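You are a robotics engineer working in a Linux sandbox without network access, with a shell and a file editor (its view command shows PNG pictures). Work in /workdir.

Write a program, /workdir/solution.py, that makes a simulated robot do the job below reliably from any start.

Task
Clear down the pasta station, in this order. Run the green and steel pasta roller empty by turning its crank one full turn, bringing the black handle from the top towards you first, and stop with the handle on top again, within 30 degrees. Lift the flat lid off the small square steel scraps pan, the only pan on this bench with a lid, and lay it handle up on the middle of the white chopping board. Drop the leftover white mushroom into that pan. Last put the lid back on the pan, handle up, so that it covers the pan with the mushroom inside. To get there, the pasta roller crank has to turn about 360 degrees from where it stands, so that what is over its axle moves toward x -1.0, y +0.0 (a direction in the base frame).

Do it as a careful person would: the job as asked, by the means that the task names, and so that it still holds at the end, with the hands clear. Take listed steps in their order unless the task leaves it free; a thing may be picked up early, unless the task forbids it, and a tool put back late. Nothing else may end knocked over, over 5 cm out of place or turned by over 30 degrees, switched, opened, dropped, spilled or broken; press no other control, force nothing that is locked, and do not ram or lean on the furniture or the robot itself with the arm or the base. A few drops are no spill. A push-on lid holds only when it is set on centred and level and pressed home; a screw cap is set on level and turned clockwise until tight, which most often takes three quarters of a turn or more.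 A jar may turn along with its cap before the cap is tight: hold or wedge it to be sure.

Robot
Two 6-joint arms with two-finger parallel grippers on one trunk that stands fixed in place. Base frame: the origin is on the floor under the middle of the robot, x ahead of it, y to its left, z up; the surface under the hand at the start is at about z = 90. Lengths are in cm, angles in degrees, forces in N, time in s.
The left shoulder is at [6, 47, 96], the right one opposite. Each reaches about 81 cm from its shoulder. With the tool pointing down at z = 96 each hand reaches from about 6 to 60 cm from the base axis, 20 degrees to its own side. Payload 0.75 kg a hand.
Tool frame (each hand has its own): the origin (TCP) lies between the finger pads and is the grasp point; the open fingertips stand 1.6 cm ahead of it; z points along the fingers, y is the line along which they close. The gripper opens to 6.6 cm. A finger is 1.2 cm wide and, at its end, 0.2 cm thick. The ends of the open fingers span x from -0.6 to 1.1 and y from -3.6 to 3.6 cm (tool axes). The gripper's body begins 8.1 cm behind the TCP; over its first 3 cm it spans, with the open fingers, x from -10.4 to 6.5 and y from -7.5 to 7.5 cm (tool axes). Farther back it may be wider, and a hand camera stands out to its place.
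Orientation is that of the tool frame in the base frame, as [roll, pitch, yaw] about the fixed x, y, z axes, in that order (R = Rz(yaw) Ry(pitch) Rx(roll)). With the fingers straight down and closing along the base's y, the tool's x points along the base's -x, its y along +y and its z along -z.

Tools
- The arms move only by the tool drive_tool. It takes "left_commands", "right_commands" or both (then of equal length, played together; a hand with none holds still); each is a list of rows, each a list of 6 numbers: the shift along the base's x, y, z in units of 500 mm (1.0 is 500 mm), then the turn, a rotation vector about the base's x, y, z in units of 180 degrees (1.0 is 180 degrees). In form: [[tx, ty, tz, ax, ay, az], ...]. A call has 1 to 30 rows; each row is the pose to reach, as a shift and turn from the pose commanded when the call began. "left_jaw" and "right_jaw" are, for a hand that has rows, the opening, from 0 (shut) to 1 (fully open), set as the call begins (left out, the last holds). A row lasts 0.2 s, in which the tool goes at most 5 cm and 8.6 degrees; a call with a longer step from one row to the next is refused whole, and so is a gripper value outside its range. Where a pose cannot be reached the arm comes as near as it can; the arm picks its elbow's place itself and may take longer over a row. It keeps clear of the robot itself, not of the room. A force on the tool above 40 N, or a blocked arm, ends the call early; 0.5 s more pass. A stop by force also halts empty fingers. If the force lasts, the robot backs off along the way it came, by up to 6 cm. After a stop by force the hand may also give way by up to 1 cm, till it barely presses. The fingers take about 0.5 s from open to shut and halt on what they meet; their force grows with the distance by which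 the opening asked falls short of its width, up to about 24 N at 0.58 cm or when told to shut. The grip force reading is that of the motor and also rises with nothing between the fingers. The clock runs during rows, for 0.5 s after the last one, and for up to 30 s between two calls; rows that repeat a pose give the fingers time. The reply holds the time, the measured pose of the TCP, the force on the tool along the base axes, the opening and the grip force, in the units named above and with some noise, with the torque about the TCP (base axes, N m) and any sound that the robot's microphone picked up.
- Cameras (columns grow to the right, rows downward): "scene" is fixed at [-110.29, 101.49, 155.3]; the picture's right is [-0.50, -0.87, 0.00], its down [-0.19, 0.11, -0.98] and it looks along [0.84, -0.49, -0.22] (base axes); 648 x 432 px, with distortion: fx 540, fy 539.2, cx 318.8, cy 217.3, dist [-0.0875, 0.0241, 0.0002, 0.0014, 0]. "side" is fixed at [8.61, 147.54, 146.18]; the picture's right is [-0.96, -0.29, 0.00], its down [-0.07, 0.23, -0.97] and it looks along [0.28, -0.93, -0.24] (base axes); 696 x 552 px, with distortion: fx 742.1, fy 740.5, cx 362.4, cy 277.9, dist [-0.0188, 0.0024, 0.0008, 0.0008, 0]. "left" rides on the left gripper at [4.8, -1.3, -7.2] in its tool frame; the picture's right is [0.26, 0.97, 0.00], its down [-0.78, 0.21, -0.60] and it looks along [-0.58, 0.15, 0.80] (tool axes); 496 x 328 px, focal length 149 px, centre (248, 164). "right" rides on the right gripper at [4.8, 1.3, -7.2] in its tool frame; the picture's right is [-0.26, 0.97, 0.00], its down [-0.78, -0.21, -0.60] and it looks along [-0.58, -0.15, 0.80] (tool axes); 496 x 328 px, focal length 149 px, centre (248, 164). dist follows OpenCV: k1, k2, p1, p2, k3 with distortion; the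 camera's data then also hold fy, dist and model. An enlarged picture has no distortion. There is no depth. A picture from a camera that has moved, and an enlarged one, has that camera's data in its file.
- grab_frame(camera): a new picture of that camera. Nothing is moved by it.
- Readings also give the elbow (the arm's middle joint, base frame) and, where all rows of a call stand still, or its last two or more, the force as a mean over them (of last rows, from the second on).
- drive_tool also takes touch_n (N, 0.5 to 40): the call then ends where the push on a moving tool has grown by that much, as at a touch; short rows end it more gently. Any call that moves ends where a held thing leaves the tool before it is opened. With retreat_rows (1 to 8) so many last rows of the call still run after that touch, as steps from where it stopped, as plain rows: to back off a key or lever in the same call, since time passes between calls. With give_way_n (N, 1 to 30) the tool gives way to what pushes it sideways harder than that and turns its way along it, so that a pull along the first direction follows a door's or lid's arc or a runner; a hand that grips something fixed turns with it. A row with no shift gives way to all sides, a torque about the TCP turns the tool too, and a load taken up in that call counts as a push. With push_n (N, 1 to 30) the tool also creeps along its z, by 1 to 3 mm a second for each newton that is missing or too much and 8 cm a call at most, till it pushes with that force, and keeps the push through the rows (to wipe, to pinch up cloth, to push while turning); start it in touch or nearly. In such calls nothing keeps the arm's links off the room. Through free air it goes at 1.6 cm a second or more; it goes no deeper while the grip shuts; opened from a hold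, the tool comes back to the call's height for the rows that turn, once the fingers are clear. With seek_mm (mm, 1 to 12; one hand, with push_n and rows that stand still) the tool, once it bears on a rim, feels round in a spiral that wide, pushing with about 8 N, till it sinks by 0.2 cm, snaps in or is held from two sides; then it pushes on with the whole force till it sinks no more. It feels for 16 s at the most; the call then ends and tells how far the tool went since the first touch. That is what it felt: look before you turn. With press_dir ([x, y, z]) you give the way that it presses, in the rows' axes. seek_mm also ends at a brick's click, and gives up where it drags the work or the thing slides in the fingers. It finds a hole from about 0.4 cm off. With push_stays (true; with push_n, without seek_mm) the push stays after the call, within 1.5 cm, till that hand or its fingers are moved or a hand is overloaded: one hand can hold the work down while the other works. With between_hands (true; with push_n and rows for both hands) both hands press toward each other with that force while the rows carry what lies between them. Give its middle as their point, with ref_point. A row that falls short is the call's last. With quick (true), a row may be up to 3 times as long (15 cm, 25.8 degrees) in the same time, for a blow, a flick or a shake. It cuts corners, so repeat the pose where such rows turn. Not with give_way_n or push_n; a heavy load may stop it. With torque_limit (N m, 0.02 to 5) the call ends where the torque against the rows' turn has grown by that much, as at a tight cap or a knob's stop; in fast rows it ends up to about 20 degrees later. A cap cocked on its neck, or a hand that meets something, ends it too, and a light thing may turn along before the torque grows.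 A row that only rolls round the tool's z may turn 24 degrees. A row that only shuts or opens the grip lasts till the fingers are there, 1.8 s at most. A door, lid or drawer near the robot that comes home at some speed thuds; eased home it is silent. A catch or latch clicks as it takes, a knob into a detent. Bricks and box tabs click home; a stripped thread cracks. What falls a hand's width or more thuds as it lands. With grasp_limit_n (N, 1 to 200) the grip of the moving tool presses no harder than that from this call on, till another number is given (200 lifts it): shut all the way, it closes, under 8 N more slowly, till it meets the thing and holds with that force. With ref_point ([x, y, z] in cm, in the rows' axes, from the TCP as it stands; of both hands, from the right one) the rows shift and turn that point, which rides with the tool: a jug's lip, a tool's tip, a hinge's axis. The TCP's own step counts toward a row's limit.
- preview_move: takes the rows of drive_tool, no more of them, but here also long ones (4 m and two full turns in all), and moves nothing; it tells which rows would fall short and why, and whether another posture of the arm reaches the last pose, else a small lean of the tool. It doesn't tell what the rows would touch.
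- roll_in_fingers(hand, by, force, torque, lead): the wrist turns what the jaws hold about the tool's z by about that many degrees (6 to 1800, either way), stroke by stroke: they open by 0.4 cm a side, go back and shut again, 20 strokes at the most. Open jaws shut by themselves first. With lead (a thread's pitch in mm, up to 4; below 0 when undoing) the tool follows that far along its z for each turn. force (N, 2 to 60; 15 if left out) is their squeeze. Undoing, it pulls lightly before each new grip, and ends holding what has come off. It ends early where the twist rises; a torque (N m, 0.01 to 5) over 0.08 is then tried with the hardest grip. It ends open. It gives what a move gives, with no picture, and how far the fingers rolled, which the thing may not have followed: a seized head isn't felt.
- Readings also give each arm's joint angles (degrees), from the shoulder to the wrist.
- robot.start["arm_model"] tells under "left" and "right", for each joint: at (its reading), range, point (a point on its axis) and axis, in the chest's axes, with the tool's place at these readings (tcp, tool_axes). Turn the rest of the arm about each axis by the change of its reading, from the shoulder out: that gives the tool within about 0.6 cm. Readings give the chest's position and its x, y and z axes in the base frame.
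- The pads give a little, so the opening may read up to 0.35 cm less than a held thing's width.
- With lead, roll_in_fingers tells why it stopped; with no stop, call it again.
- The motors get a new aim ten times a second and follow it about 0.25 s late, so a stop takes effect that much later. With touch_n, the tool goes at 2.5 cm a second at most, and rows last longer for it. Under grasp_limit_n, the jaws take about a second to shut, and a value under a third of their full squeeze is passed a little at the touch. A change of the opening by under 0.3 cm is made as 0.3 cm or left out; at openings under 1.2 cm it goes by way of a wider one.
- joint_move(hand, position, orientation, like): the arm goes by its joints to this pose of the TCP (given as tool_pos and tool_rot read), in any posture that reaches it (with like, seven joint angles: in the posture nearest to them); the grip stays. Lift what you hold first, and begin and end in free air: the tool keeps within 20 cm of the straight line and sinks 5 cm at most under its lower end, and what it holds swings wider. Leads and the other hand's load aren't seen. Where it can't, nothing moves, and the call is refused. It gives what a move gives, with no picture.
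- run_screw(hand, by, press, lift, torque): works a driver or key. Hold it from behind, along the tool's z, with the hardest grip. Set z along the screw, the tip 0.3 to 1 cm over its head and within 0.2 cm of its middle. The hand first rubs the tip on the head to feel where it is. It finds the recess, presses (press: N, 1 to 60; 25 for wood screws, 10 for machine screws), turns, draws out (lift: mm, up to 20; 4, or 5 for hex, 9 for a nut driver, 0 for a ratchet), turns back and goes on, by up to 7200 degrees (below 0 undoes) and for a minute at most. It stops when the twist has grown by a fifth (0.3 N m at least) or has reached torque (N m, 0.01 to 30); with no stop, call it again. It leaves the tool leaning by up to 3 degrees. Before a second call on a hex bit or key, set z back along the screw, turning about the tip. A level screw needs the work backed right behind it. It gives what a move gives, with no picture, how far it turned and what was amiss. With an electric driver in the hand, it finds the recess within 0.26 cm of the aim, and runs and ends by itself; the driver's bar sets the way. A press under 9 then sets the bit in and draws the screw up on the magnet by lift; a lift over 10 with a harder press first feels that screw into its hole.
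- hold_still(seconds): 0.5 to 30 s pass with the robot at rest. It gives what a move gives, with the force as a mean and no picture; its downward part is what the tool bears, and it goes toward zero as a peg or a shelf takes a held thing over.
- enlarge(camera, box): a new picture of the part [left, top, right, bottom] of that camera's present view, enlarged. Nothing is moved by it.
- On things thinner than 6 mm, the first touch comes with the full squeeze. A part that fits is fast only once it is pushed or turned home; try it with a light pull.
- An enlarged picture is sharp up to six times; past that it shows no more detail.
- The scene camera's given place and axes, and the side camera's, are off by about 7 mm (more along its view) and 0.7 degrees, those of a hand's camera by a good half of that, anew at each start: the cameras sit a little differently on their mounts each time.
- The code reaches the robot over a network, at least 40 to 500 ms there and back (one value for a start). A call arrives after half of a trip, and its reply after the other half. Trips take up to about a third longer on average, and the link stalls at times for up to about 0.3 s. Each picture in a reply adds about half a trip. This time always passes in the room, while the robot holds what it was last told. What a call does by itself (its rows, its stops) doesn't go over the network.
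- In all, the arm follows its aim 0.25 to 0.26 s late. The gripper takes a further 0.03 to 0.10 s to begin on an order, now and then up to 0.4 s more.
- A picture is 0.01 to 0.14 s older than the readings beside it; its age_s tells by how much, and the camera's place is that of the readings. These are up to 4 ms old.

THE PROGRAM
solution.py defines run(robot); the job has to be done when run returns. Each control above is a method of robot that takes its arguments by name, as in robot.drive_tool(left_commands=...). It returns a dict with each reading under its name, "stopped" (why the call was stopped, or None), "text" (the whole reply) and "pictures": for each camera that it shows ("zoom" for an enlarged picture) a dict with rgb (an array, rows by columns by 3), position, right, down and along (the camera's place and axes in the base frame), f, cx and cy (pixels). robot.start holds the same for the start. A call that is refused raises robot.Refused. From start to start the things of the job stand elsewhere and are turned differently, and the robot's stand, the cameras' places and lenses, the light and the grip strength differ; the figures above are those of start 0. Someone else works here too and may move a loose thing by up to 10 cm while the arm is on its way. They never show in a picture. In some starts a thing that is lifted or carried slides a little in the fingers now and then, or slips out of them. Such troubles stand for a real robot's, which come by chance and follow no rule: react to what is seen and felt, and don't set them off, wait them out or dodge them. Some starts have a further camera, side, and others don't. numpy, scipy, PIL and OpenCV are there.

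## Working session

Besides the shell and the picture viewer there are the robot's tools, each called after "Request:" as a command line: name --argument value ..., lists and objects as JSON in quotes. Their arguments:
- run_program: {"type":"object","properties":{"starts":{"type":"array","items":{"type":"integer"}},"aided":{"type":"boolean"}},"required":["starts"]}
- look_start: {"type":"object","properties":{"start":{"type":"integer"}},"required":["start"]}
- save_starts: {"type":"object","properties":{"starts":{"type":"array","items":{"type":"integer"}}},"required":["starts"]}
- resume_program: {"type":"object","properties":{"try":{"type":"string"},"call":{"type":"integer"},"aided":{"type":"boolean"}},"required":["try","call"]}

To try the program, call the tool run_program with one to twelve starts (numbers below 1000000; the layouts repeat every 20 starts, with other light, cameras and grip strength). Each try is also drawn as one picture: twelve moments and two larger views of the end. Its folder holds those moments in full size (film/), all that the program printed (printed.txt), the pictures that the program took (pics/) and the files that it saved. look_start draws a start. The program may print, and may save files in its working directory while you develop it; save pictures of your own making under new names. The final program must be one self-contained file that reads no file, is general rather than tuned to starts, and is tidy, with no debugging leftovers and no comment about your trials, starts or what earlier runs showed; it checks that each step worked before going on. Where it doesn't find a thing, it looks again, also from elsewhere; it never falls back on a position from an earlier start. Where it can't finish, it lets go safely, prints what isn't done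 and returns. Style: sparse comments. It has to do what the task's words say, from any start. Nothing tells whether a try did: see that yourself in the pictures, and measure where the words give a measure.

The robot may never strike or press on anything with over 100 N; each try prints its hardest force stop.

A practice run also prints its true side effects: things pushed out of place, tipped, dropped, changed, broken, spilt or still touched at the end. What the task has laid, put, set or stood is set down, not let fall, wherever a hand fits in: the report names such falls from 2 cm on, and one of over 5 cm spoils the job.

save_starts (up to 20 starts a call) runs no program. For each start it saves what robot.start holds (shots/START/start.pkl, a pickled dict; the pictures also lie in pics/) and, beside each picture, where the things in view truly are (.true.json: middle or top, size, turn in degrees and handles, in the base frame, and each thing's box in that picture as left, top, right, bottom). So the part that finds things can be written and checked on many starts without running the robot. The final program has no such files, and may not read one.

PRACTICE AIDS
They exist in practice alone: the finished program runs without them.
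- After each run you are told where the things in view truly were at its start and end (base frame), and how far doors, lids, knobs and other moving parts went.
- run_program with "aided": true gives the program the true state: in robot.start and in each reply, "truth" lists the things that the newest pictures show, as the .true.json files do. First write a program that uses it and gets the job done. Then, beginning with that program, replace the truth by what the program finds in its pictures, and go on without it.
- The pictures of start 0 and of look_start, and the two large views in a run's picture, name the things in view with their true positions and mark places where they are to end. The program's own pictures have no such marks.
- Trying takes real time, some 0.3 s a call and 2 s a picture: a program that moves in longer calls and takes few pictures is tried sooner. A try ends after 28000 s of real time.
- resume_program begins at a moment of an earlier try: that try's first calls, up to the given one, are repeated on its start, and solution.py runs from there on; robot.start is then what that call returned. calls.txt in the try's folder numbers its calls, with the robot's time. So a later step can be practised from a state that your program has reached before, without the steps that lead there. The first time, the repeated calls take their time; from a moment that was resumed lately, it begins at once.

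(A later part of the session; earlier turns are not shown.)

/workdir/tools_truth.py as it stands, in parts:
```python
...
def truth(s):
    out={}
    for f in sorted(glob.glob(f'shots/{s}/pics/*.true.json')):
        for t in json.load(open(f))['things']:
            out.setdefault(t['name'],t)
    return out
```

Request:
run_program --starts '[2]' --aided true

```text
start 2: the program ran to its end; ended at 4 s after 12 calls; force stops 0; side effects: none; picture: runs/002_start2/film.png
truly, at the start (base frame, cm): pasta roller crank middle [63.5, 41.9, 108.9], turned to 0.0 degrees (shut 0.0, open 360.0); sixth-size lid middle [53.0, 14.0, 98.1], turned 0.0 degrees; white prep board middle [51.0, -15.0, 90.6], turned 90.0 degrees; mushroom middle [38.1, 25.5, 91.5], turned 107.0 degrees; sixth-size pan middle [53.0, 14.0, 93.2], turned 0.0 degrees; ramekin of garlic oil middle [42.0, -63.0, 92.0], turned 0.0 degrees; pizza base middle [49.0, -45.0, 90.3], turned 0.0 degrees; measuring jug middle [48.0, -75.0, 97.2], turned 90.0 degrees
truly, at the end (base frame, cm): pasta roller crank middle [63.5, 41.9, 108.9], turned to 0.0 degrees (shut 0.0, open 360.0); sixth-size lid middle [53.0, 14.0, 98.1], turned 0.0 degrees; white prep board middle [51.0, -15.0, 90.6], turned 90.0 degrees; mushroom middle [38.1, 25.5, 91.5], turned 107.0 degrees; sixth-size pan middle [53.0, 14.0, 93.2], turned 0.0 degrees; ramekin of garlic oil middle [42.0, -63.0, 92.0], turned 0.0 degrees; pizza base middle [49.0, -45.0, 90.3], turned 0.0 degrees; measuring jug middle [48.0, -75.0, 97.2], turned 90.0 degrees
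truly, parts that move: pasta roller crank turns from 0 (shut) to 360 (open) degrees: 0 at the start, 0 to 0 on the way, 0 at the end
, 'pictures'] []
{'stopped': None, 'text': 'left hand would fall short: row 1 (row 1: joint 5 at its end (1 is at the shoulder); short by 43.3 cm and 0.0 degrees; no clear posture reaches the last pose from here)', 'left hand would fall short': 'row 1 (row 1: joint 5 at its end (1 is at the shoulder); short by 43.3 cm and 0.0 degrees; no clear posture reaches the last pose from here)', 'truth': [{'name': 'pasta roller crank', 'centre': [63.5, 41.9, 108.9], 'handles': [[63.5, 40.5, 110.9]], 'moves': 'turns', 'axis': [0.0, -1.0, 0.0], 'pivot': [63.5, 46.0, 101.5], 'now': 0.0, 'shut_open': [0.0, 360.0]}, {'name': 'sixth-size lid', 'centre': [53.0, 14.0, 98.1], 'size': [17.4, 16.0, 3.2], 'yaw': 0.0, 'tilt': 0, 'foot_top_z': [96.5, 99.6], 'handles': [[53.0, 14.0, 99.1]]}, {'name': 'white prep board', 'centre': [51.0, -15.0, 90.6], 'size': [36.0, 26.0, 1.2], 'yaw': 90.0, 'tilt': 0, 'foot_top_z': [90.0, 91.2]}, {'name': 'mushroom', 'centre': [38.1, 25.5, 91.5], 'size': [4.5, 4.2, 3.1], 'yaw': 107.0, 'tilt': 0, 'foot_top_z': [90.0, 93.1]}, {'name': 'sixth-size pan', 'centre': [53.0, 14.0, 93.2], 'size': [16.0, 14.6, 6.5], 'yaw': 0.0, 'tilt': 0, 'foot_top_z': [90.0, 96.5]}, {'name': 'ramekin of garlic oil', 'centre': [42.0, -63.0, 92.0], 'size': [7.4, 7.4, 4.0], 'yaw': 0.0, 'tilt': 0, 'foot_top_z': [90.0, 94.0]}, {'name': 'pizza base', 'centre': [49.0, -45.0, 90.3], 'size': [23.0, 22.4, 0.7], 'yaw': 0.0, 'tilt': 0, 'foot_top_z': [90.0, 90.7]}, {'name': 'measuring jug', 'centre': [48.0, -75.0, 97.2], 'size': [17.3, 12.0, 14.5], 'yaw': 90.0, 'tilt': 0, 'foot_top_z': [90.0, 104.5], 'handles': [[48.0, -67.0, 98.0]]}], 'pictures': {}}
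taken ['stopped', 'text', 'taken', 'truth', 'pictures'] ['left']
{'position': array([ 23.84,  29.43, 129.94]), 'right': array([-2.576e-01,  9.663e-01,  5.000e-04]), 'down': array([0.7757, 0.2065, 0.5964]), 'along': array([ 0.5762,  0.1541, -0.8027]), 'f': 148.6, 'cx': 248.0, 'cy': 164.0, 'age_s': 0.129, 'rgb': (328, 496, 3)}
{'position': array([ 23.84,  29.43, 129.94]), 'right': array([-2.576e-01,  9.663e-01,  5.000e-04]), 'down': array([0.7757, 0.2065, 0.5964]), 'along': array([ 0.5762,  0.1541, -0.8027]), 'f': 297.2, 'cx': 248.0, 'cy': 164.0, 'age_s': 0.122, 'rgb': (328, 496, 3)}
{'position': array([ 23.84,  29.43, 129.94]), 'right': array([-2.576e-01,  9.663e-01,  5.000e-04]), 'down': array([0.7757, 0.2065, 0.5964]), 'along': array([ 0.5762,  0.1541, -0.8027]), 'f': 243.7, 'cx': 406.7, 'cy': 269.0, 'age_s': 0.105, 'rgb': (328, 496, 3)}
```

```bash
cd /workdir; ls -R runs/002_start2 | head -60; cut -c1-900 runs/002_start2/printed.txt | head -40; cat runs/002_start2/calls.txt | cut -c1-200
```

```text
runs/002_start2:
calls.txt
film
film.png
pics
printed.txt
solution.py
zooms.pkl

runs/002_start2/film:
00_0s.png
01_0s.png
02_0s.png
03_0s.png
04_0s.png
05_0s.png
06_4s.png
07_4s.png
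08_4s.png
09_4s.png
10_4s.png
11_4s.png

runs/002_start2/pics:
000_left.json
000_left.png
000_right.json
000_right.png
000_scene.json
000_scene.png
000_side.json
000_side.png
001_zoom.json
001_zoom.png
002_zoom.json
002_zoom.png
003_zoom.json
003_zoom.png
004_zoom.json
004_zoom.png
005_zoom.json
005_zoom.png
006_zoom.json
006_zoom.png
009_left.json
009_left.png
010_zoom.json
010_zoom.png
011_zoom.json
011_zoom.png
012_zoom.json
012_zoom.png
<class 'dict'> ['Refused', 'start']
[{'name': 'pasta roller crank', 'centre': [63.5, 41.9, 108.9], 'handles': [[63.5, 40.5, 110.9]], 'moves': 'turns', 'axis': [0.0, -1.0, 0.0], 'pivot': [63.5, 46.0, 101.5], 'now': 0.0, 'shut_open': [0.0, 360.0]}, {'name': 'sixth-size lid', 'centre': [53.0, 14.0, 98.1], 'size': [17.4, 16.0, 3.2], 'yaw': 0.0, 'tilt': 0, 'foot_top_z': [96.5, 99.6], 'handles': [[53.0, 14.0, 99.1]]}, {'name': 'white prep board', 'centre': [51.0, -15.0, 90.6], 'size': [36.0, 26.0, 1.2], 'yaw': 90.0, 'tilt': 0, 'foot_top_z': [90.0, 91.2]}, {'name': 'mushroom', 'centre': [38.1, 25.5, 91.5], 'size': [4.5, 4.2, 3.1], 'yaw': 107.0, 'tilt': 0, 'foot_top_z': [90.0, 93.1]}, {'name': 'sixth-size pan', 'centre': [53.0, 14.0, 93.2], 'size': [16.0, 14.6, 6.5], 'yaw': 0.0, 'tilt': 0, 'foot_top_z': [90.0, 96.5]}, {'name': 'ramekin of garlic oil', 'centre': [42.0, -63.0, 92.0], 'size': [7.4, 7.4, 4.0], 'yaw': 0.0, 'tilt': 0, '
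scene pasta roller crank [np.float64(3.2988536394281027), np.float64(184.5420844437088), np.float64(311.6319287308341), np.float64(431.20854451683357)] {'position': array([  3.81,  85.69, 142.49]), 'right': array([-0.7868, -0.6172,  0.    ]), 'down': array([-0.2204,  0.281 , -0.9341]), 'along': array([ 0.5765, -0.735 , -0.3571]), 'f': 914.0, 'cx': 582.9, 'cy': 58.2, 'age_s': 0.116, 'rgb': (436, 648, 3)} ['stopped', 'text', '1.69 times; it has an f, cx and cy of its own', 'truth', 'pictures']
scene sixth-size lid [np.float64(271.6797770990016), np.float64(213.27840326151045), np.float64(427.71394338027835), np.float64(338.10573628653185)] {'position': array([  3.81,  85.69, 142.49]), 'right': array([-0.7868, -0.6172,  0.    ]), 'down': array([-0.2204,  0.281 , -0.9341]), 'along': array([ 0.5765, -0.735 , -0.3571]), 'f': 1868.1, 'cx': 218.8, 'cy': 15.0, 'age_s': 0.118, 'rgb': (436, 648, 3)} ['stopped', 'text', '3.46 times; it has an f, cx and cy of its own', 'truth', 'pictures']
scene mushroom [np.float64(346.1880250895065), np.float64(337.8815988165082), np.float64(425.0044514641878), np.float64(400.93473991625325)] {'position': array([  3.81,  85.69, 142.49]), 'right': array([-0.7868, -0.6172,  0.    ]), 'down': array([-0.2204,  0.281 , -0.9341]), 'along': array([ 0.5765, -0.735 , -0.3571]), 'f': 3630.8, 'cx': -129.0, 'cy': -809.6, 'age_s': 0.111, 'rgb': (436, 648, 3)} ['stopped', 'text', '6.72 times; it has an f, cx and cy of its own', 'truth', 'pictures']
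side pasta roller crank [np.float64(327.31850683823075), np.float64(168.51406230990182), np.float64(502.2990003587398), np.float64(308.4984571263091)] {'position': array([  50.88, -133.27,  152.62]), 'right': array([1.    , 0.0031, 0.    ]), 'down': array([ 0.001 , -0.3168, -0.9485]), 'along': array([-0.0029,  0.9485, -0.3168]), 'f': 2901.0, 'cx': 144.1, 'cy': 431.1, 'age_s': 0.105, 'rgb': (549, 696, 3)} ['stopped', 'text', '3.91 times; it has an f, cx and cy of its own', 'truth', 'pictures']
side sixth-size lid [np.float64(308.3874024028192), np.float64(248.8649916777095), np.float64(440.777443209277), np.float64(354.7770243228758)] {'position': array([  50.88, -133.27,  152.62]), 'right': array([1.    , 0.0031, 0.    ]), 'down': array([ 0.001 , -0.3168, -0.9485]), 'along': array([-0.0029,  0.9485, -0.3168]), 'f': 3834.4, 'cx': 288.0, 'cy': 154.9, 'age_s': 0.114, 'rgb': (549, 696, 3)} ['stopped', 'text', '5.17 times; it has an f, cx and cy of its own', 'truth', 'pictures']
side mushroom [np.float64(282.56513489305394), np.float64(290.3904949204945), np.float64(334.95075264206264), np.float64(332.2989891197015)] {'position': array([  50.88, -133.27,  152.62]), 'right': array([1.    , 0.0031, 0.    ]), 'down': array([ 0.001 , -0.3168, -0.9485]), 'along': array([-0.0029,  0.9485, -0.3168]), 'f': 9681.7, 'cx': 1057.6, 'cy': -157.9, 'age_s': 0.127, 'rgb': (549, 696, 3)} ['stopped', 'text', '13.05 times; it has an f, cx and cy of its own', 'truth', 'pictures']
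clock: 2.5
left_tool_pos: [28.53, 30.63, 122.58]
left_tool_rot: [180.0, -0.1, -180.0]
left_wrist_force: [-10.1, 6.9, -16.1]
left_moment: [-0.1, -0.27, 0.08]
left_width: 6.6
left_finger_force: 0.1
left_joint angles: [36.0, -6.5, 0.0, 64.1, 0.1, 122.5, 36.0]
left_elbow: [8.09, 45.52, 126.5]
right_tool_pos: [30.02, -47.03, 115.73]
right_tool_rot: [179.9, -0.4, 179.8]
right_wrist_force: [-1.1, -0.2, -1.2]
right_moment: [0.05, 0.1, 0.03]
right_width: 6.6
right_finger_force: 0.1
right_joint angles: [-0.1, -19.3, 0.0, 91.0, 0.1, 108.8, 0.1]
right_elbow: [1.69, -46.99, 126.29]
left joints allow a turn about the tool's z of: [210.0, -130.0]
chest position: [-0.01, -0.01, 96.0]
chest axes: [[1.0, 0.0, 0.0], [0.0, 1.0, 0.0], [0.0, 0.0, 1.0]] ['stopped', 'text', 'clock', 'left_tool_pos', 'left_tool_rot', 'left_wrist_force', 'left_moment', 'left_width', 'left_finger_force', 'left_joint angles', 'left_elbow', 'right_tool_pos', 'right_tool_rot', 'right_wrist_force', 'right_moment', 'right_width', 'right_finger_force', 'right_joint angles', 'right_elbow', "left joints allow a turn about the tool's z of", 'chest position', 'chest axes', 'truth', 'pictures'] []
{'stopped': None, 'text': 'left hand would fall short: row 1 (row 1: joint 5 at its end (1 is at the shoulder); short by 43.3 cm and 0.0 degrees; no clear posture reaches the last pose from here)', 'left hand would fall short': 'row 1 (row 1: joint 5 at its end (1 is at the shoulder); short by 43.3 cm and 0.0 degrees; no clear posture reaches the last pose from here)', 'truth': [{'name': 'pasta roller crank', 'centre': [63.5, 41.9, 108.9], 'handles': [[63.5, 40.5, 110.9]], 'moves': 'turns', 'axis': [0.0, -1.0, 0.0], 'pivot': [63.5, 46.0, 101.5], 'now': 0.0, 'shut_open': [0.0, 360.0]}, {'name': 'sixth-size lid', 'centre': [53.0, 14.0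, 98.1], 'size': [17.4, 16.0, 3.2], 'yaw': 0.0, 'tilt': 0, 'foot_top_z': [96.5, 99.6], 'handles': [[53.0, 14.0, 99.1]]}, {'name': 'white prep board', 'centre': [51.0, -15.0, 90.6], 'size': [36.0, 26.0, 1.2], 'yaw': 90.0, 'tilt': 0, 'foot_top_z': [90.0, 91.2]},
taken ['stopped', 'text', 'taken', 'truth', 'pictures'] ['left']
{'position': array([ 23.84,  29.43, 129.94]), 'right': array([-2.576e-01,  9.663e-01,  5.000e-04]), 'down': array([0.7757, 0.2065, 0.5964]), 'along': array([ 0.5762,  0.1541, -0.8027]), 'f': 148.6, 'cx': 248.0, 'cy': 164.0, 'age_s': 0.129, 'rgb': (328, 496, 3)}
{'position': array([ 23.84,  29.43, 129.94]), 'right': array([-2.576e-01,  9.663e-01,  5.000e-04]), 'down': array([0.7757, 0.2065, 0.5964]), 'along': array([ 0.5762,  0.1541, -0.8027]), 'f': 297.2, 'cx': 248.0, 'cy': 164.0, 'age_s': 0.122, 'rgb': (328, 496, 3)}
{'position': array([ 23.84,  29.43, 129.94]), 'right': array([-2.576e-01,  9.663e-01,  5.000e-04]), 'down': array([0.7757, 0.2065, 0.5964]), 'along': array([ 0.5762,  0.1541, -0.8027]), 'f': 243.7, 'cx': 406.7, 'cy': 269.0, 'age_s': 0.105, 'rgb': (328, 496, 3)}
1 0.1 s enlarge
2 0.4 s enlarge
3 0.7 s enlarge
4 0.9 s enlarge
5 1.2 s enlarge
6 1.5 s enlarge
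7 2.5 s drive_tool
8 2.7 s preview_move
9 2.9 s grab_frame
10 3.2 s enlarge
11 3.4 s enlarge
12 3.7 s enlarge
```

```bash
cd /workdir; cat > mont.py <<'E'
import sys,cv2,numpy as np
def mont(files,out,cols=3,w=648,h=None):
    ims=[]
    for f in files:
        im=cv2.imread(f) if isinstance(f,str) else f
        if h is None: h=int(round(w*im.shape[0]/im.shape[1]))
        s=min(w/im.shape[1],h/im.shape[0]); r=cv2.resize(im,None,fx=s,fy=s,interpolation=cv2.INTER_AREA if s<1 else cv2.INTER_CUBIC)
        c=np.zeros((h,w,3),np.uint8); r=r[:h,:w]; c[:r.shape[0],:r.shape[1]]=r
        if isinstance(f,str): cv2.putText(c,f.split('/')[-1][:-4],(4,14),0,.45,(0,255,255),1)
        ims.append(c)
    while len(ims)%cols: ims.append(np.zeros_like(ims[0]))
    cv2.imwrite(out,np.vstack([np.hstack(ims[i:i+cols]) for i in range(0,len(ims),cols)]))
if __name__=='__main__':
    mont(sys.argv[4:],sys.argv[1],int(sys.argv[2]),int(sys.argv[3]))
E
python3 mont.py my/a.png 3 648 runs/002_start2/pics/00[1-6]_zoom.png
```

```text
(no output)
```

View /workdir/my/a.png

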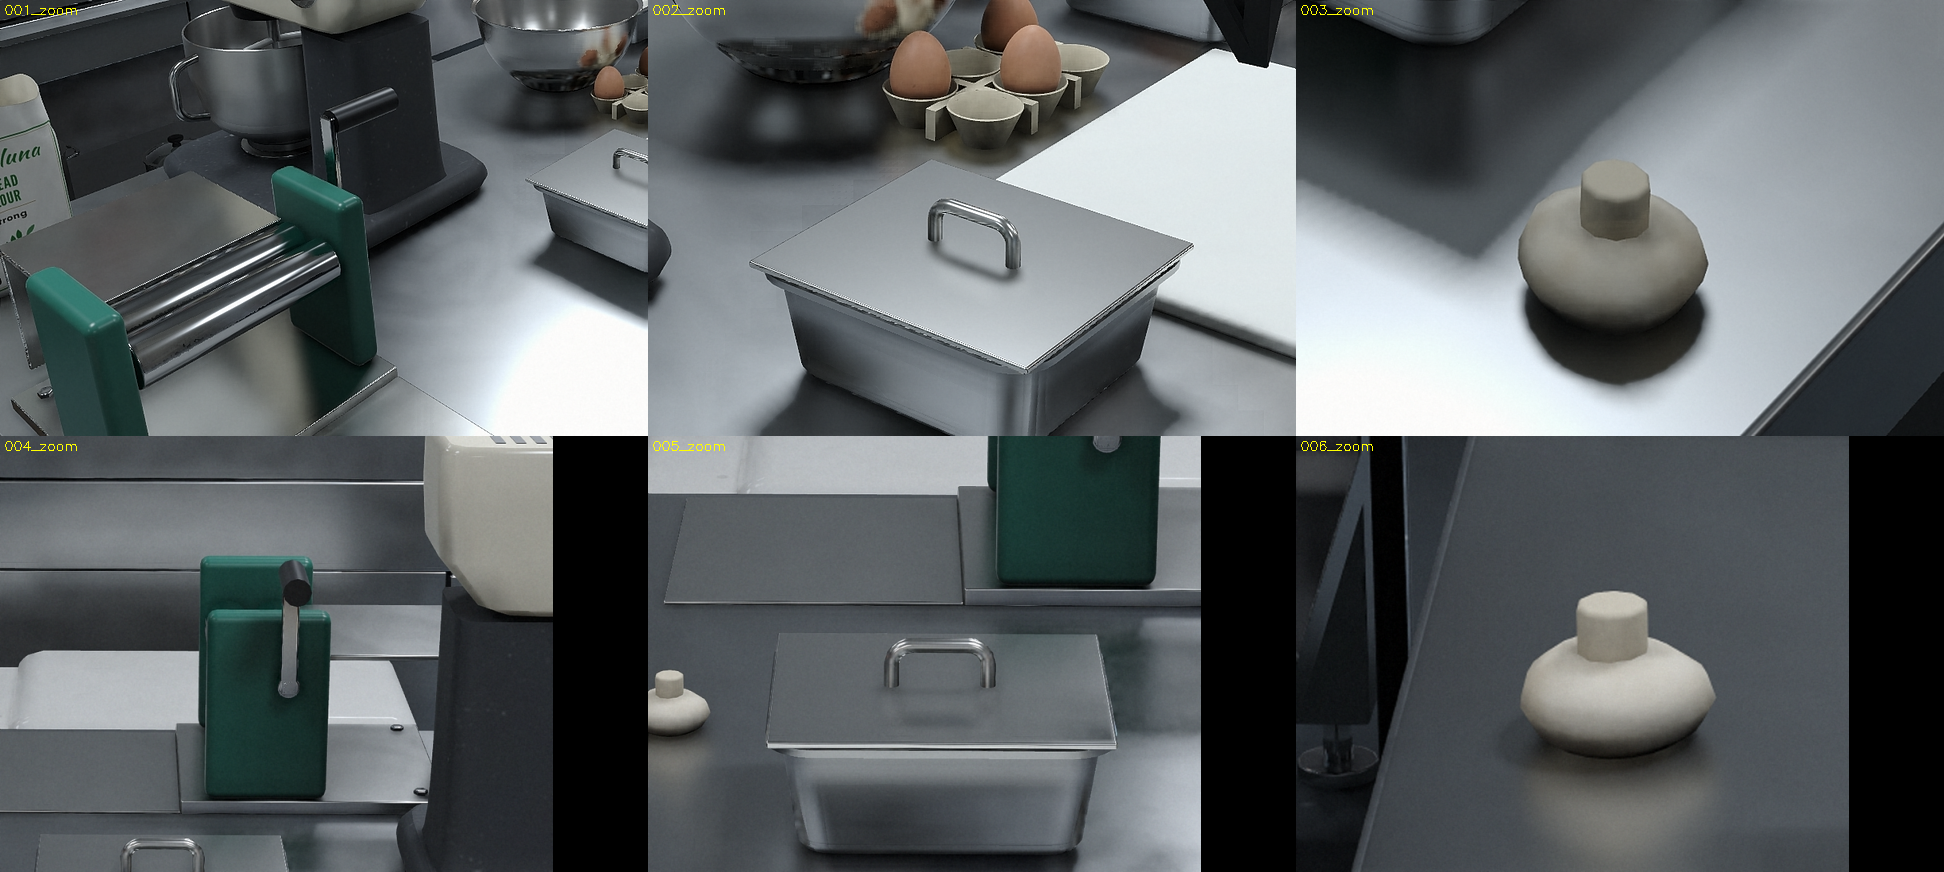

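```bash
cd /workdir; mkdir -p dev; cat > dev/lib0.py <<'E'
import numpy as np, pickle, cv2, time
from scipy.spatial.transform import Rotation as Rot
def rx(a): return Rot.from_euler('x',a,degrees=True).as_matrix()
def ry(a): return Rot.from_euler('y',a,degrees=True).as_matrix()
def rz(a): return Rot.from_euler('z',a,degrees=True).as_matrix()
DOWN=np.diag([-1.,1.,-1.])
def ori(az=0,tilt=0,spin=0):
    return rz(az)@ry(-tilt)@rz(spin)@DOWN
class Bot:
    def __init__(s,robot):
        s.r=robot; s.last=robot.start; s.log=[]; s.truth={}
        s.cmd={h:s.pose(h) for h in('left','right')}
        s.note(robot.start)
    def note(s,r):
        for t in r.get('truth',[]) or []: s.truth[t['name']]=t
    def pose(s,h):
        return np.array(s.last[h+'_tool_pos'],float), Rot.from_euler('xyz',s.last[h+'_tool_rot'],degrees=True).as_matrix()
    def path(s,h,poses,jaw=None,**kw):
        for i in range(0,len(poses),30):
            p0,R0=s.cmd[h]
            rows=[list((p-p0)/50)+list(Rot.from_matrix(R@R0.T).as_rotvec()/np.pi) for p,R in poses[i:i+30]]
            a={h+'_commands':[[float(x) for x in r] for r in rows]}
            if jaw is not None: a[h+'_jaw']=jaw
            s.last=s.r.drive_tool(**a,**kw); s.note(s.last)
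            if s.last['stopped']:
                print('STOP',s.last['stopped']); s.cmd[h]=s.pose(h); return False
            s.cmd[h]=poses[i:i+30][-1]
        return True
    def move(s,h,p,R=None,step=3.5,turn=7,hold=1,**kw):
        p0,R0=s.cmd[h]; p=np.array(p,float); R=R0 if R is None else R
        w=Rot.from_matrix(R@R0.T).as_rotvec()
        n=int(max(1,np.ceil(np.linalg.norm(p-p0)/step),np.ceil(np.degrees(np.linalg.norm(w))/turn)))
        ps=[(p0+(p-p0)*k/n,Rot.from_rotvec(w*k/n).as_matrix()@R0) for k in range(1,n+1)]
        return s.path(h,ps+[ps[-1]]*hold,**kw)
    def show(s,h,tag=''):
        p,R=s.pose(h); pc,Rc=s.cmd[h]
        print(tag,'t',s.last['clock'],'pos',p,'err',np.round(p-pc,2),np.round(np.degrees(Rot.from_matrix(R@Rc.T).as_rotvec()),1),'F',s.last[h+'_wrist_force'],'w',s.last[h+'_width'],s.last[h+'_finger_force'],'q',s.last[h+'_joint angles'])
    def snap(s,cam,tag='',box=None):
        r=s.r.grab_frame(camera=cam) if box is None else s.r.enlarge(camera=cam,box=[float(b) for b in box])
        s.note(r)
        p=r['pictures'][cam if box is None else 'zoom']
        s.log.append(dict(tag=tag,cam=cam,pic=p,read={k:v for k,v in s.last.items() if k not in('pictures','truth','text','arm_model')},truth=dict(s.truth)))
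        return p
    def zoom(s,cam,X,r,tag=''):
        p=s.r.start['pictures'][cam] if cam in('scene','side') else s.snap(cam,tag+'_full')
        d=np.asarray(X,float)-p['position']; z=d@p['along']
        u=p['cx']+p['f']*(d@p['right'])/z; v=p['cy']+p['f']*(d@p['down'])/z; h=r*p['f']/z
        H,W=p['rgb'].shape[:2]
        try: return s.snap(cam,tag,[max(0,u-h),max(0,v-h*H/W),min(W,u+h),min(H,v+h*H/W)])
        except s.r.Refused as e: print('refused',e)
    def save(s): pickle.dump(s.log,open('log.pkl','wb'))
E
cat > dev/e1.py <<'E'
def run(robot):
    b=Bot(robot); T=b.truth
    lid=np.array(T['sixth-size lid']['handles'][0]); hd=np.array(T['pasta roller crank']['handles'][0]); bd=np.array(T['white prep board']['centre'])
    L='left'
    for tag,p,R in [('s1',[30,35,124],ori()),('s2',[38,25,122],ori(-35,10)),('s3',[36,22,120],ori(-40,0,40)),
                    ('lid12',lid-12*ori(0,30)[:,2],ori(0,30)),('lid6',lid-6*ori(0,30)[:,2],ori(0,30)),
                    ('up',[42,30,120],ori(0,25)),
                    ('c1',hd-12*ori(0,40)[:,2],ori(0,40)),
                    ('c2',hd-10*ori(0,40)[:,2],ori(0,40,-90)),
                    ('c3',hd-5*(ori(0,40,-90)@ry(0))[:,2],ori(0,40,-90)),
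                    ]:
        b.move(L,p,R,hold=3); b.show(L,tag); b.snap(L,tag)
    b.zoom('scene',b.pose(L)[0]+[0,0,5],25,'g'); b.zoom('side',b.pose(L)[0]+[0,0,5],25,'g')
    b.move(L,hd-15*ori(0,40)[:,2],hold=1)
    for tag,p,R in [('r1',[36,-28,122],ori(30,0)),('r2',bd+[-5,-5,16],ori(30,20)),('r3',[40,-15,115],ori(45,20))]:
        b.move('right',p,R,hold=3); b.show('right',tag); b.snap('right',tag)
    b.save()
E
cat dev/lib0.py dev/e1.py > solution.py
```

```text
(no output)
```

Request:
run_program --starts '[2]' --aided true

```text
start 2: the program ran to its end; ended at 33 s after 27 calls; force stops 0; side effects: none; picture: runs/003_start2/film.png
truly, at the start (base frame, cm): pasta roller crank middle [63.5, 41.9, 108.9], turned to 0.0 degrees (shut 0.0, open 360.0); sixth-size lid middle [53.0, 14.0, 98.1], turned 0.0 degrees; white prep board middle [51.0, -15.0, 90.6], turned 90.0 degrees; mushroom middle [38.1, 25.5, 91.5], turned 107.0 degrees; sixth-size pan middle [53.0, 14.0, 93.2], turned 0.0 degrees; ramekin of garlic oil middle [42.0, -63.0, 92.0], turned 0.0 degrees; pizza base middle [49.0, -45.0, 90.3], turned 0.0 degrees; measuring jug middle [48.0, -75.0, 97.2], turned 90.0 degrees
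truly, at the end (base frame, cm): pasta roller crank middle [63.5, 41.9, 108.9], turned to 0.0 degrees (shut 0.0, open 360.0); sixth-size lid middle [53.0, 14.0, 98.1], turned 0.0 degrees; white prep board middle [51.0, -15.0, 90.6], turned 90.0 degrees; mushroom middle [38.1, 25.5, 91.5], turned 107.0 degrees; sixth-size pan middle [53.0, 14.0, 93.2], turned 0.0 degrees; front pasta roll middle [59.3, 57.0, 101.5], turned to 0.0 degrees (shut 0.0, open 360.0); back pasta roll middle [63.5, 57.0, 101.5], turned to 0.0 degrees (shut 0.0, open 360.0); stand mixer speed dial middle [80.5, 35.3, 118.8], turned to 0.0 degrees (shut 0.0, open 120.0); egg middle [69.2, -16.0, 93.9], turned 40.0 degrees; stand mixer head middle [87.9, 28.0, 118.6], turned to 0.0 degrees (shut 0.0, open 50.0); pizza base middle [49.0, -45.0, 90.3], turned 0.0 degrees; egg tray middle [72.0, -16.0, 91.4], turned 0.0 degrees; stand mixer middle [89.0, 28.0, 101.2], turned 90.0 degrees; egg middle [74.7, -10.5, 93.8], turned 79.0 degrees; egg middle [74.8, -21.5, 93.9], turned 0.0 degrees
truly, parts that move: pasta roller crank turns from 0 (shut) to 360 (open) degrees: 0 at the start, 0 to 0 on the way, 0 at the end; front pasta roll turns from 0 (shut) to 360 (open) degrees: 0 at the start, 0 to 0 on the way, 0 at the end; stand mixer speed dial turns from 0 (shut) to 120 (open) degrees: 0 at the start, 0 to 0 on the way, 0 at the end; stand mixer head turns from 0 (shut) to 50 (open) degrees: 0 at the start, 0 to 0 on the way, 0 at the end; back pasta roll turns from 0 (shut) to 360 (open) degrees: 0 at the start, 0 to 0 on the way, 0 at the end; stand mixer beater turns from 0 (shut) to 180 (open) degrees: 0 at the start, 0 to 0 on the way, 0 at the end
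s1 t 1.7 pos [ 29.95  34.96 123.78] err [-0.05 -0.04 -0.22] [0.1 0.2 0.2] F [-6.3, 2.1, -13.7] w 6.6 0.0 q [26.7, -6.8, 0.0, 61.7, 0.1, 125.4, 26.8]
s2 t 4.4 pos [ 37.65  25.43 121.97] err [-0.35  0.43 -0.03] [-0.2  0.5  0.7] F [-13.9, 9.8, -17.0] w 6.6 0.1 q [34.0, 8.0, 0.0, 48.0, 0.6, 114.4, -0.1]
s3 t 7.2 pos [ 35.94  22.15 120.07] err [-0.06  0.15  0.07] [-0.2 -0.3 -0.1] F [-9.9, 8.5, -11.5] w 6.6 0.2 q [39.7, 16.0, 0.0, 39.9, 0.0, 123.9, 39.6]
lid12 t 9.7 pos [ 47.06  14.14 109.67] err [0.06 0.14 0.18] [-0.4 -0.  -0.2] F [-0.9, 1.5, 4.4] w 6.6 0.1 q [46.5, 19.2, 0.0, 62.0, -21.3, 77.7, 46.9]
lid6 t 11.6 pos [ 50.05  13.86 104.44] err [ 0.05 -0.14  0.14] [-0.3 -0.2 -0.5] F [1.2, -1.3, 6.3] w 6.6 0.1 q [44.1, 23.4, 0.0, 65.6, -21.6, 69.4, 47.5]
up t 14.6 pos [ 42.27  29.65 118.76] err [ 0.27 -0.35 -1.24] [ 0.8  1.4 -0.1] F [1.9, -1.9, -7.7] w 6.6 0.1 q [31.9, -1.1, 0.0, 69.7, -12.8, 91.4, 28.9]
c1 t 17.1 pos [ 55.64  40.6  119.89] err [-0.15  0.1  -0.2 ] [-0.3 -0.  -0.2] F [-7.8, -0.1, -4.9] w 6.6 0.1 q [9.7, 6.0, 0.0, 64.5, -6.2, 69.9, 9.6]
c2 t 21.2 pos [ 56.78  40.59 118.33] err [-0.29  0.09 -0.23] [-0.5  1.4 -0.4] F [-15.2, 1.5, -10.1] w 6.6 0.1 q [9.2, 8.3, 0.0, 64.0, -5.5, 69.5, -80.9]
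c3 t 23.2 pos [ 59.96  40.48 114.74] err [-0.33 -0.02  0.01] [-0.6  1.1 -0.4] F [-1.4, -0.8, 4.1] w 6.6 0.0 q [8.6, 13.1, 0.0, 64.5, -5.2, 63.9, -81.0]
r1 t 28.0 pos [ 35.8  -28.17 122.07] err [-0.2  -0.17  0.07] [ 0.2 -0.1 -0.5] F [-15.9, -11.1, -21.8] w 6.6 0.1 q [32.3, 9.3, 0.0, 45.2, 0.1, 125.3, 2.7]
r2 t 30.7 pos [ 45.97 -20.08 106.99] err [-0.03 -0.08  0.39] [-0.1 -0.2 -0.3] F [2.6, 1.8, 7.0] w 6.6 0.1 q [34.8, 10.7, 0.0, 76.7, -2.0, 72.7, 5.2]
r3 t 33.1 pos [ 40.06 -15.05 113.93] err [ 0.06 -0.05 -1.07] [-0.7  0.7 -0.1] F [-8.1, -7.5, -12.7] w 6.6 0.1 q [42.8, 10.7, 0.0, 63.0, 0.7, 87.4, -2.0]
```

```bash
cd /workdir; ls runs/003_start2/pics | tr '\n' ' '; python3 mont.py my/a.png 3 660 $(ls runs/003_start2/pics/*.png | grep -v 000_ | head -9);  python3 mont.py my/b.png 3 660 $(ls runs/003_start2/pics/*.png | grep -v 000_ | tail -5)
```

```text
000_left.json 000_left.png 000_right.json 000_right.png 000_scene.json 000_scene.png 000_side.json 000_side.png 002_left.json 002_left.png 004_left.json 004_left.png 007_left.json 007_left.png 009_left.json 009_left.png 011_left.json 011_left.png 014_left.json 014_left.png 016_left.json 016_left.png 019_left.json 019_left.png 021_left.json 021_left.png 022_zoom.json 022_zoom.png 023_zoom.json 023_zoom.png 027_right.json 027_right.png 029_right.json 029_right.png 032_right.json 032_right.png 
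```

View /workdir/my/a.png

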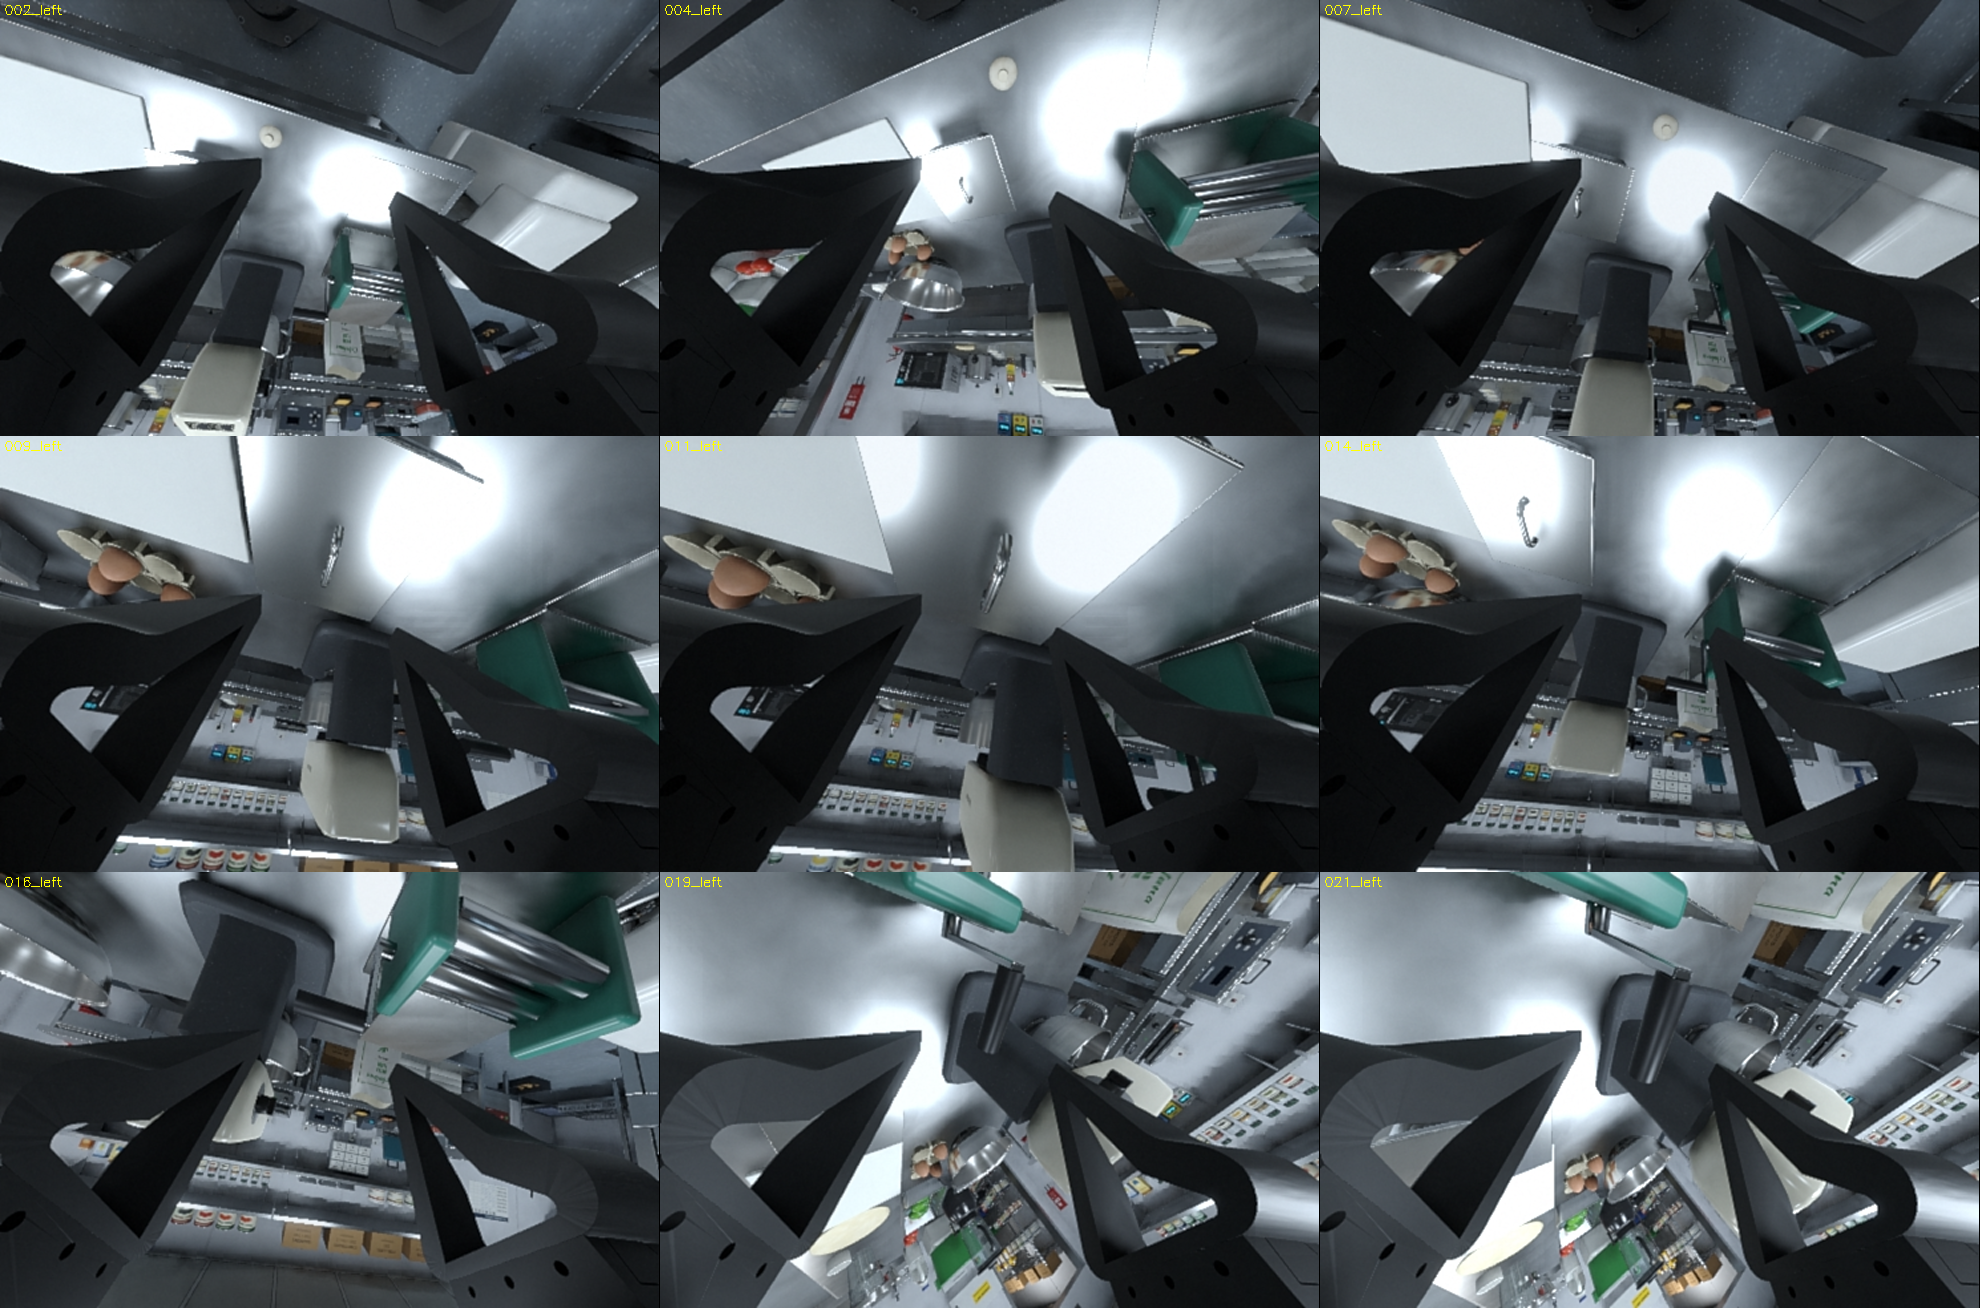

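View /workdir/my/b.png

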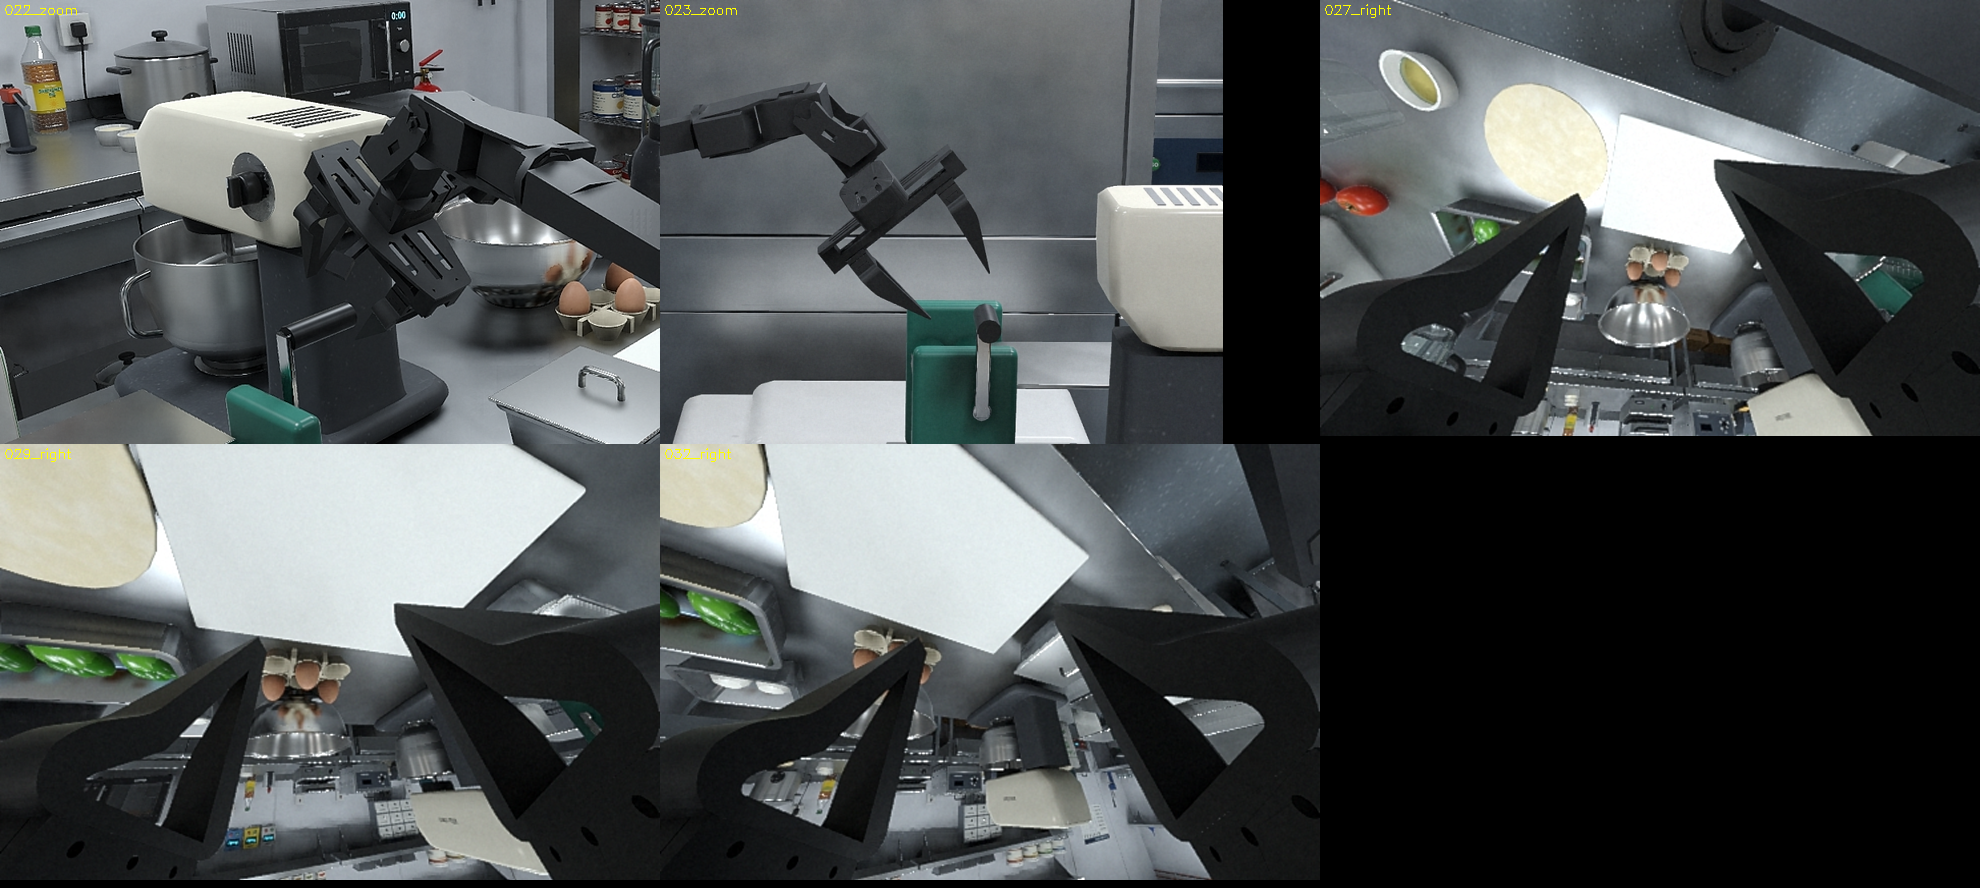

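```bash
cd /workdir; python3 -c "import torch" ; python3 -c "import sklearn"; python3 -c "import numba"; python3 -c "import matplotlib; print('mpl')"; pip list 2>/dev/null | head -30; which gcc g++; free -g
cat > dev/vis.py <<'E'
import numpy as np,cv2,pickle
def proj(p,X):
    d=np.atleast_2d(np.asarray(X,float))-p['position']; z=d@p['along']
    x=d@p['right']/z; y=d@p['down']/z
    if 'dist' in p:
        k1,k2,p1,p2,k3=p['dist']; r2=x*x+y*y; g=1+k1*r2+k2*r2*r2+k3*r2**3
        x,y=x*g+2*p1*x*y+p2*(r2+2*x*x),y*g+p1*(r2+2*y*y)+2*p2*x*y
    return np.c_[p['cx']+p['f']*x,p['cy']+p.get('fy',p['f'])*y],z
def line(im,p,A,B,col,s=1):
    X=np.linspace(A,B,20); uv,z=proj(p,X); uv=uv*s
    for i in range(19):
        if z[i]>1 and z[i+1]>1 and np.abs(uv[i:i+2]).max()<5000: cv2.line(im,tuple(np.int32(uv[i]*16)),tuple(np.int32(uv[i+1]*16)),col,1,cv2.LINE_AA,4)
def rect(im,p,c,sz,yaw,z,col,s=1):
    a=np.radians(yaw); R=np.array([[np.cos(a),-np.sin(a)],[np.sin(a),np.cos(a)]])
    C=[np.r_[np.array(c[:2])+R@(np.array(k)*sz[:2]/2),z] for k in((1,1),(1,-1),(-1,-1),(-1,1))]
    for i in range(4): line(im,p,C[i],C[(i+1)%4],col,s)
def overlay(p,T,s=1):
    im=cv2.resize(p['rgb'][:,:,::-1].copy(),None,fx=s,fy=s,interpolation=cv2.INTER_CUBIC)
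    t=T['sixth-size lid']; rect(im,p,t['centre'],np.array(t['size']),t['yaw'],t['foot_top_z'][0]+.2,(0,0,255),s)
    h=np.array(t['handles'][0]); a=np.radians(t['yaw']); e=np.array([np.cos(a),np.sin(a),0])*2.4
    line(im,p,h-e,h+e,(0,0,255),s); line(im,p,h-e,h-e-[0,0,2.4],(0,0,255),s); line(im,p,h+e,h+e-[0,0,2.4],(0,0,255),s)
    t=T['white prep board']; rect(im,p,t['centre'],np.array(t['size']),t['yaw'],91.2,(255,0,0),s)
    t=T['mushroom']; rect(im,p,t['centre'],np.array(t['size']),t['yaw'],91.2,(255,0,255),s)
    t=T['pasta roller crank']; h=np.array(t['handles'][0]); line(im,p,h-[0,4,0],h+[0,4,0],(0,255,255),s); line(im,p,t['pivot'],np.array(t['pivot'])+[0,-2,0],(0,255,255),s)
    return im
E
python3 -c "
import sys; sys.path.insert(0,'dev')
from vis import *; from mont import mont
L=pickle.load(open('runs/003_start2/log.pkl','rb'))
mont([overlay(l['pic'],l['truth'],1.3) for l in L if l['tag'] in('s1','s2','lid12','up','c2','r3')],'my/a.png',3,645)
"
```

```text
               total        used        free      shared  buff/cache   available
Mem:               3           0           3           0           0           3
Swap:              0           0           0Traceback (most recent call last):
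  File "<string>", line 1, in <module>
    import torch
ModuleNotFoundError: No module named 'torch'
Traceback (most recent call last):
  File "<string>", line 1, in <module>
    import sklearn
ModuleNotFoundError: No module named 'sklearn'
Traceback (most recent call last):
  File "<string>", line 1, in <module>
    import numba
ModuleNotFoundError: No module named 'numba'
Traceback (most recent call last):
  File "<string>", line 1, in <module>
    import matplotlib; print('mpl')
    ^^^^^^^^^^^^^^^^^
ModuleNotFoundError: No module named 'matplotlib'
which: no gcc in (/usr/local/sbin:/usr/local/bin:/usr/sbin:/usr/bin:/sbin:/bin)
which: no g++ in (/usr/local/sbin:/usr/local/bin:/usr/sbin:/usr/bin:/sbin:/bin)
```

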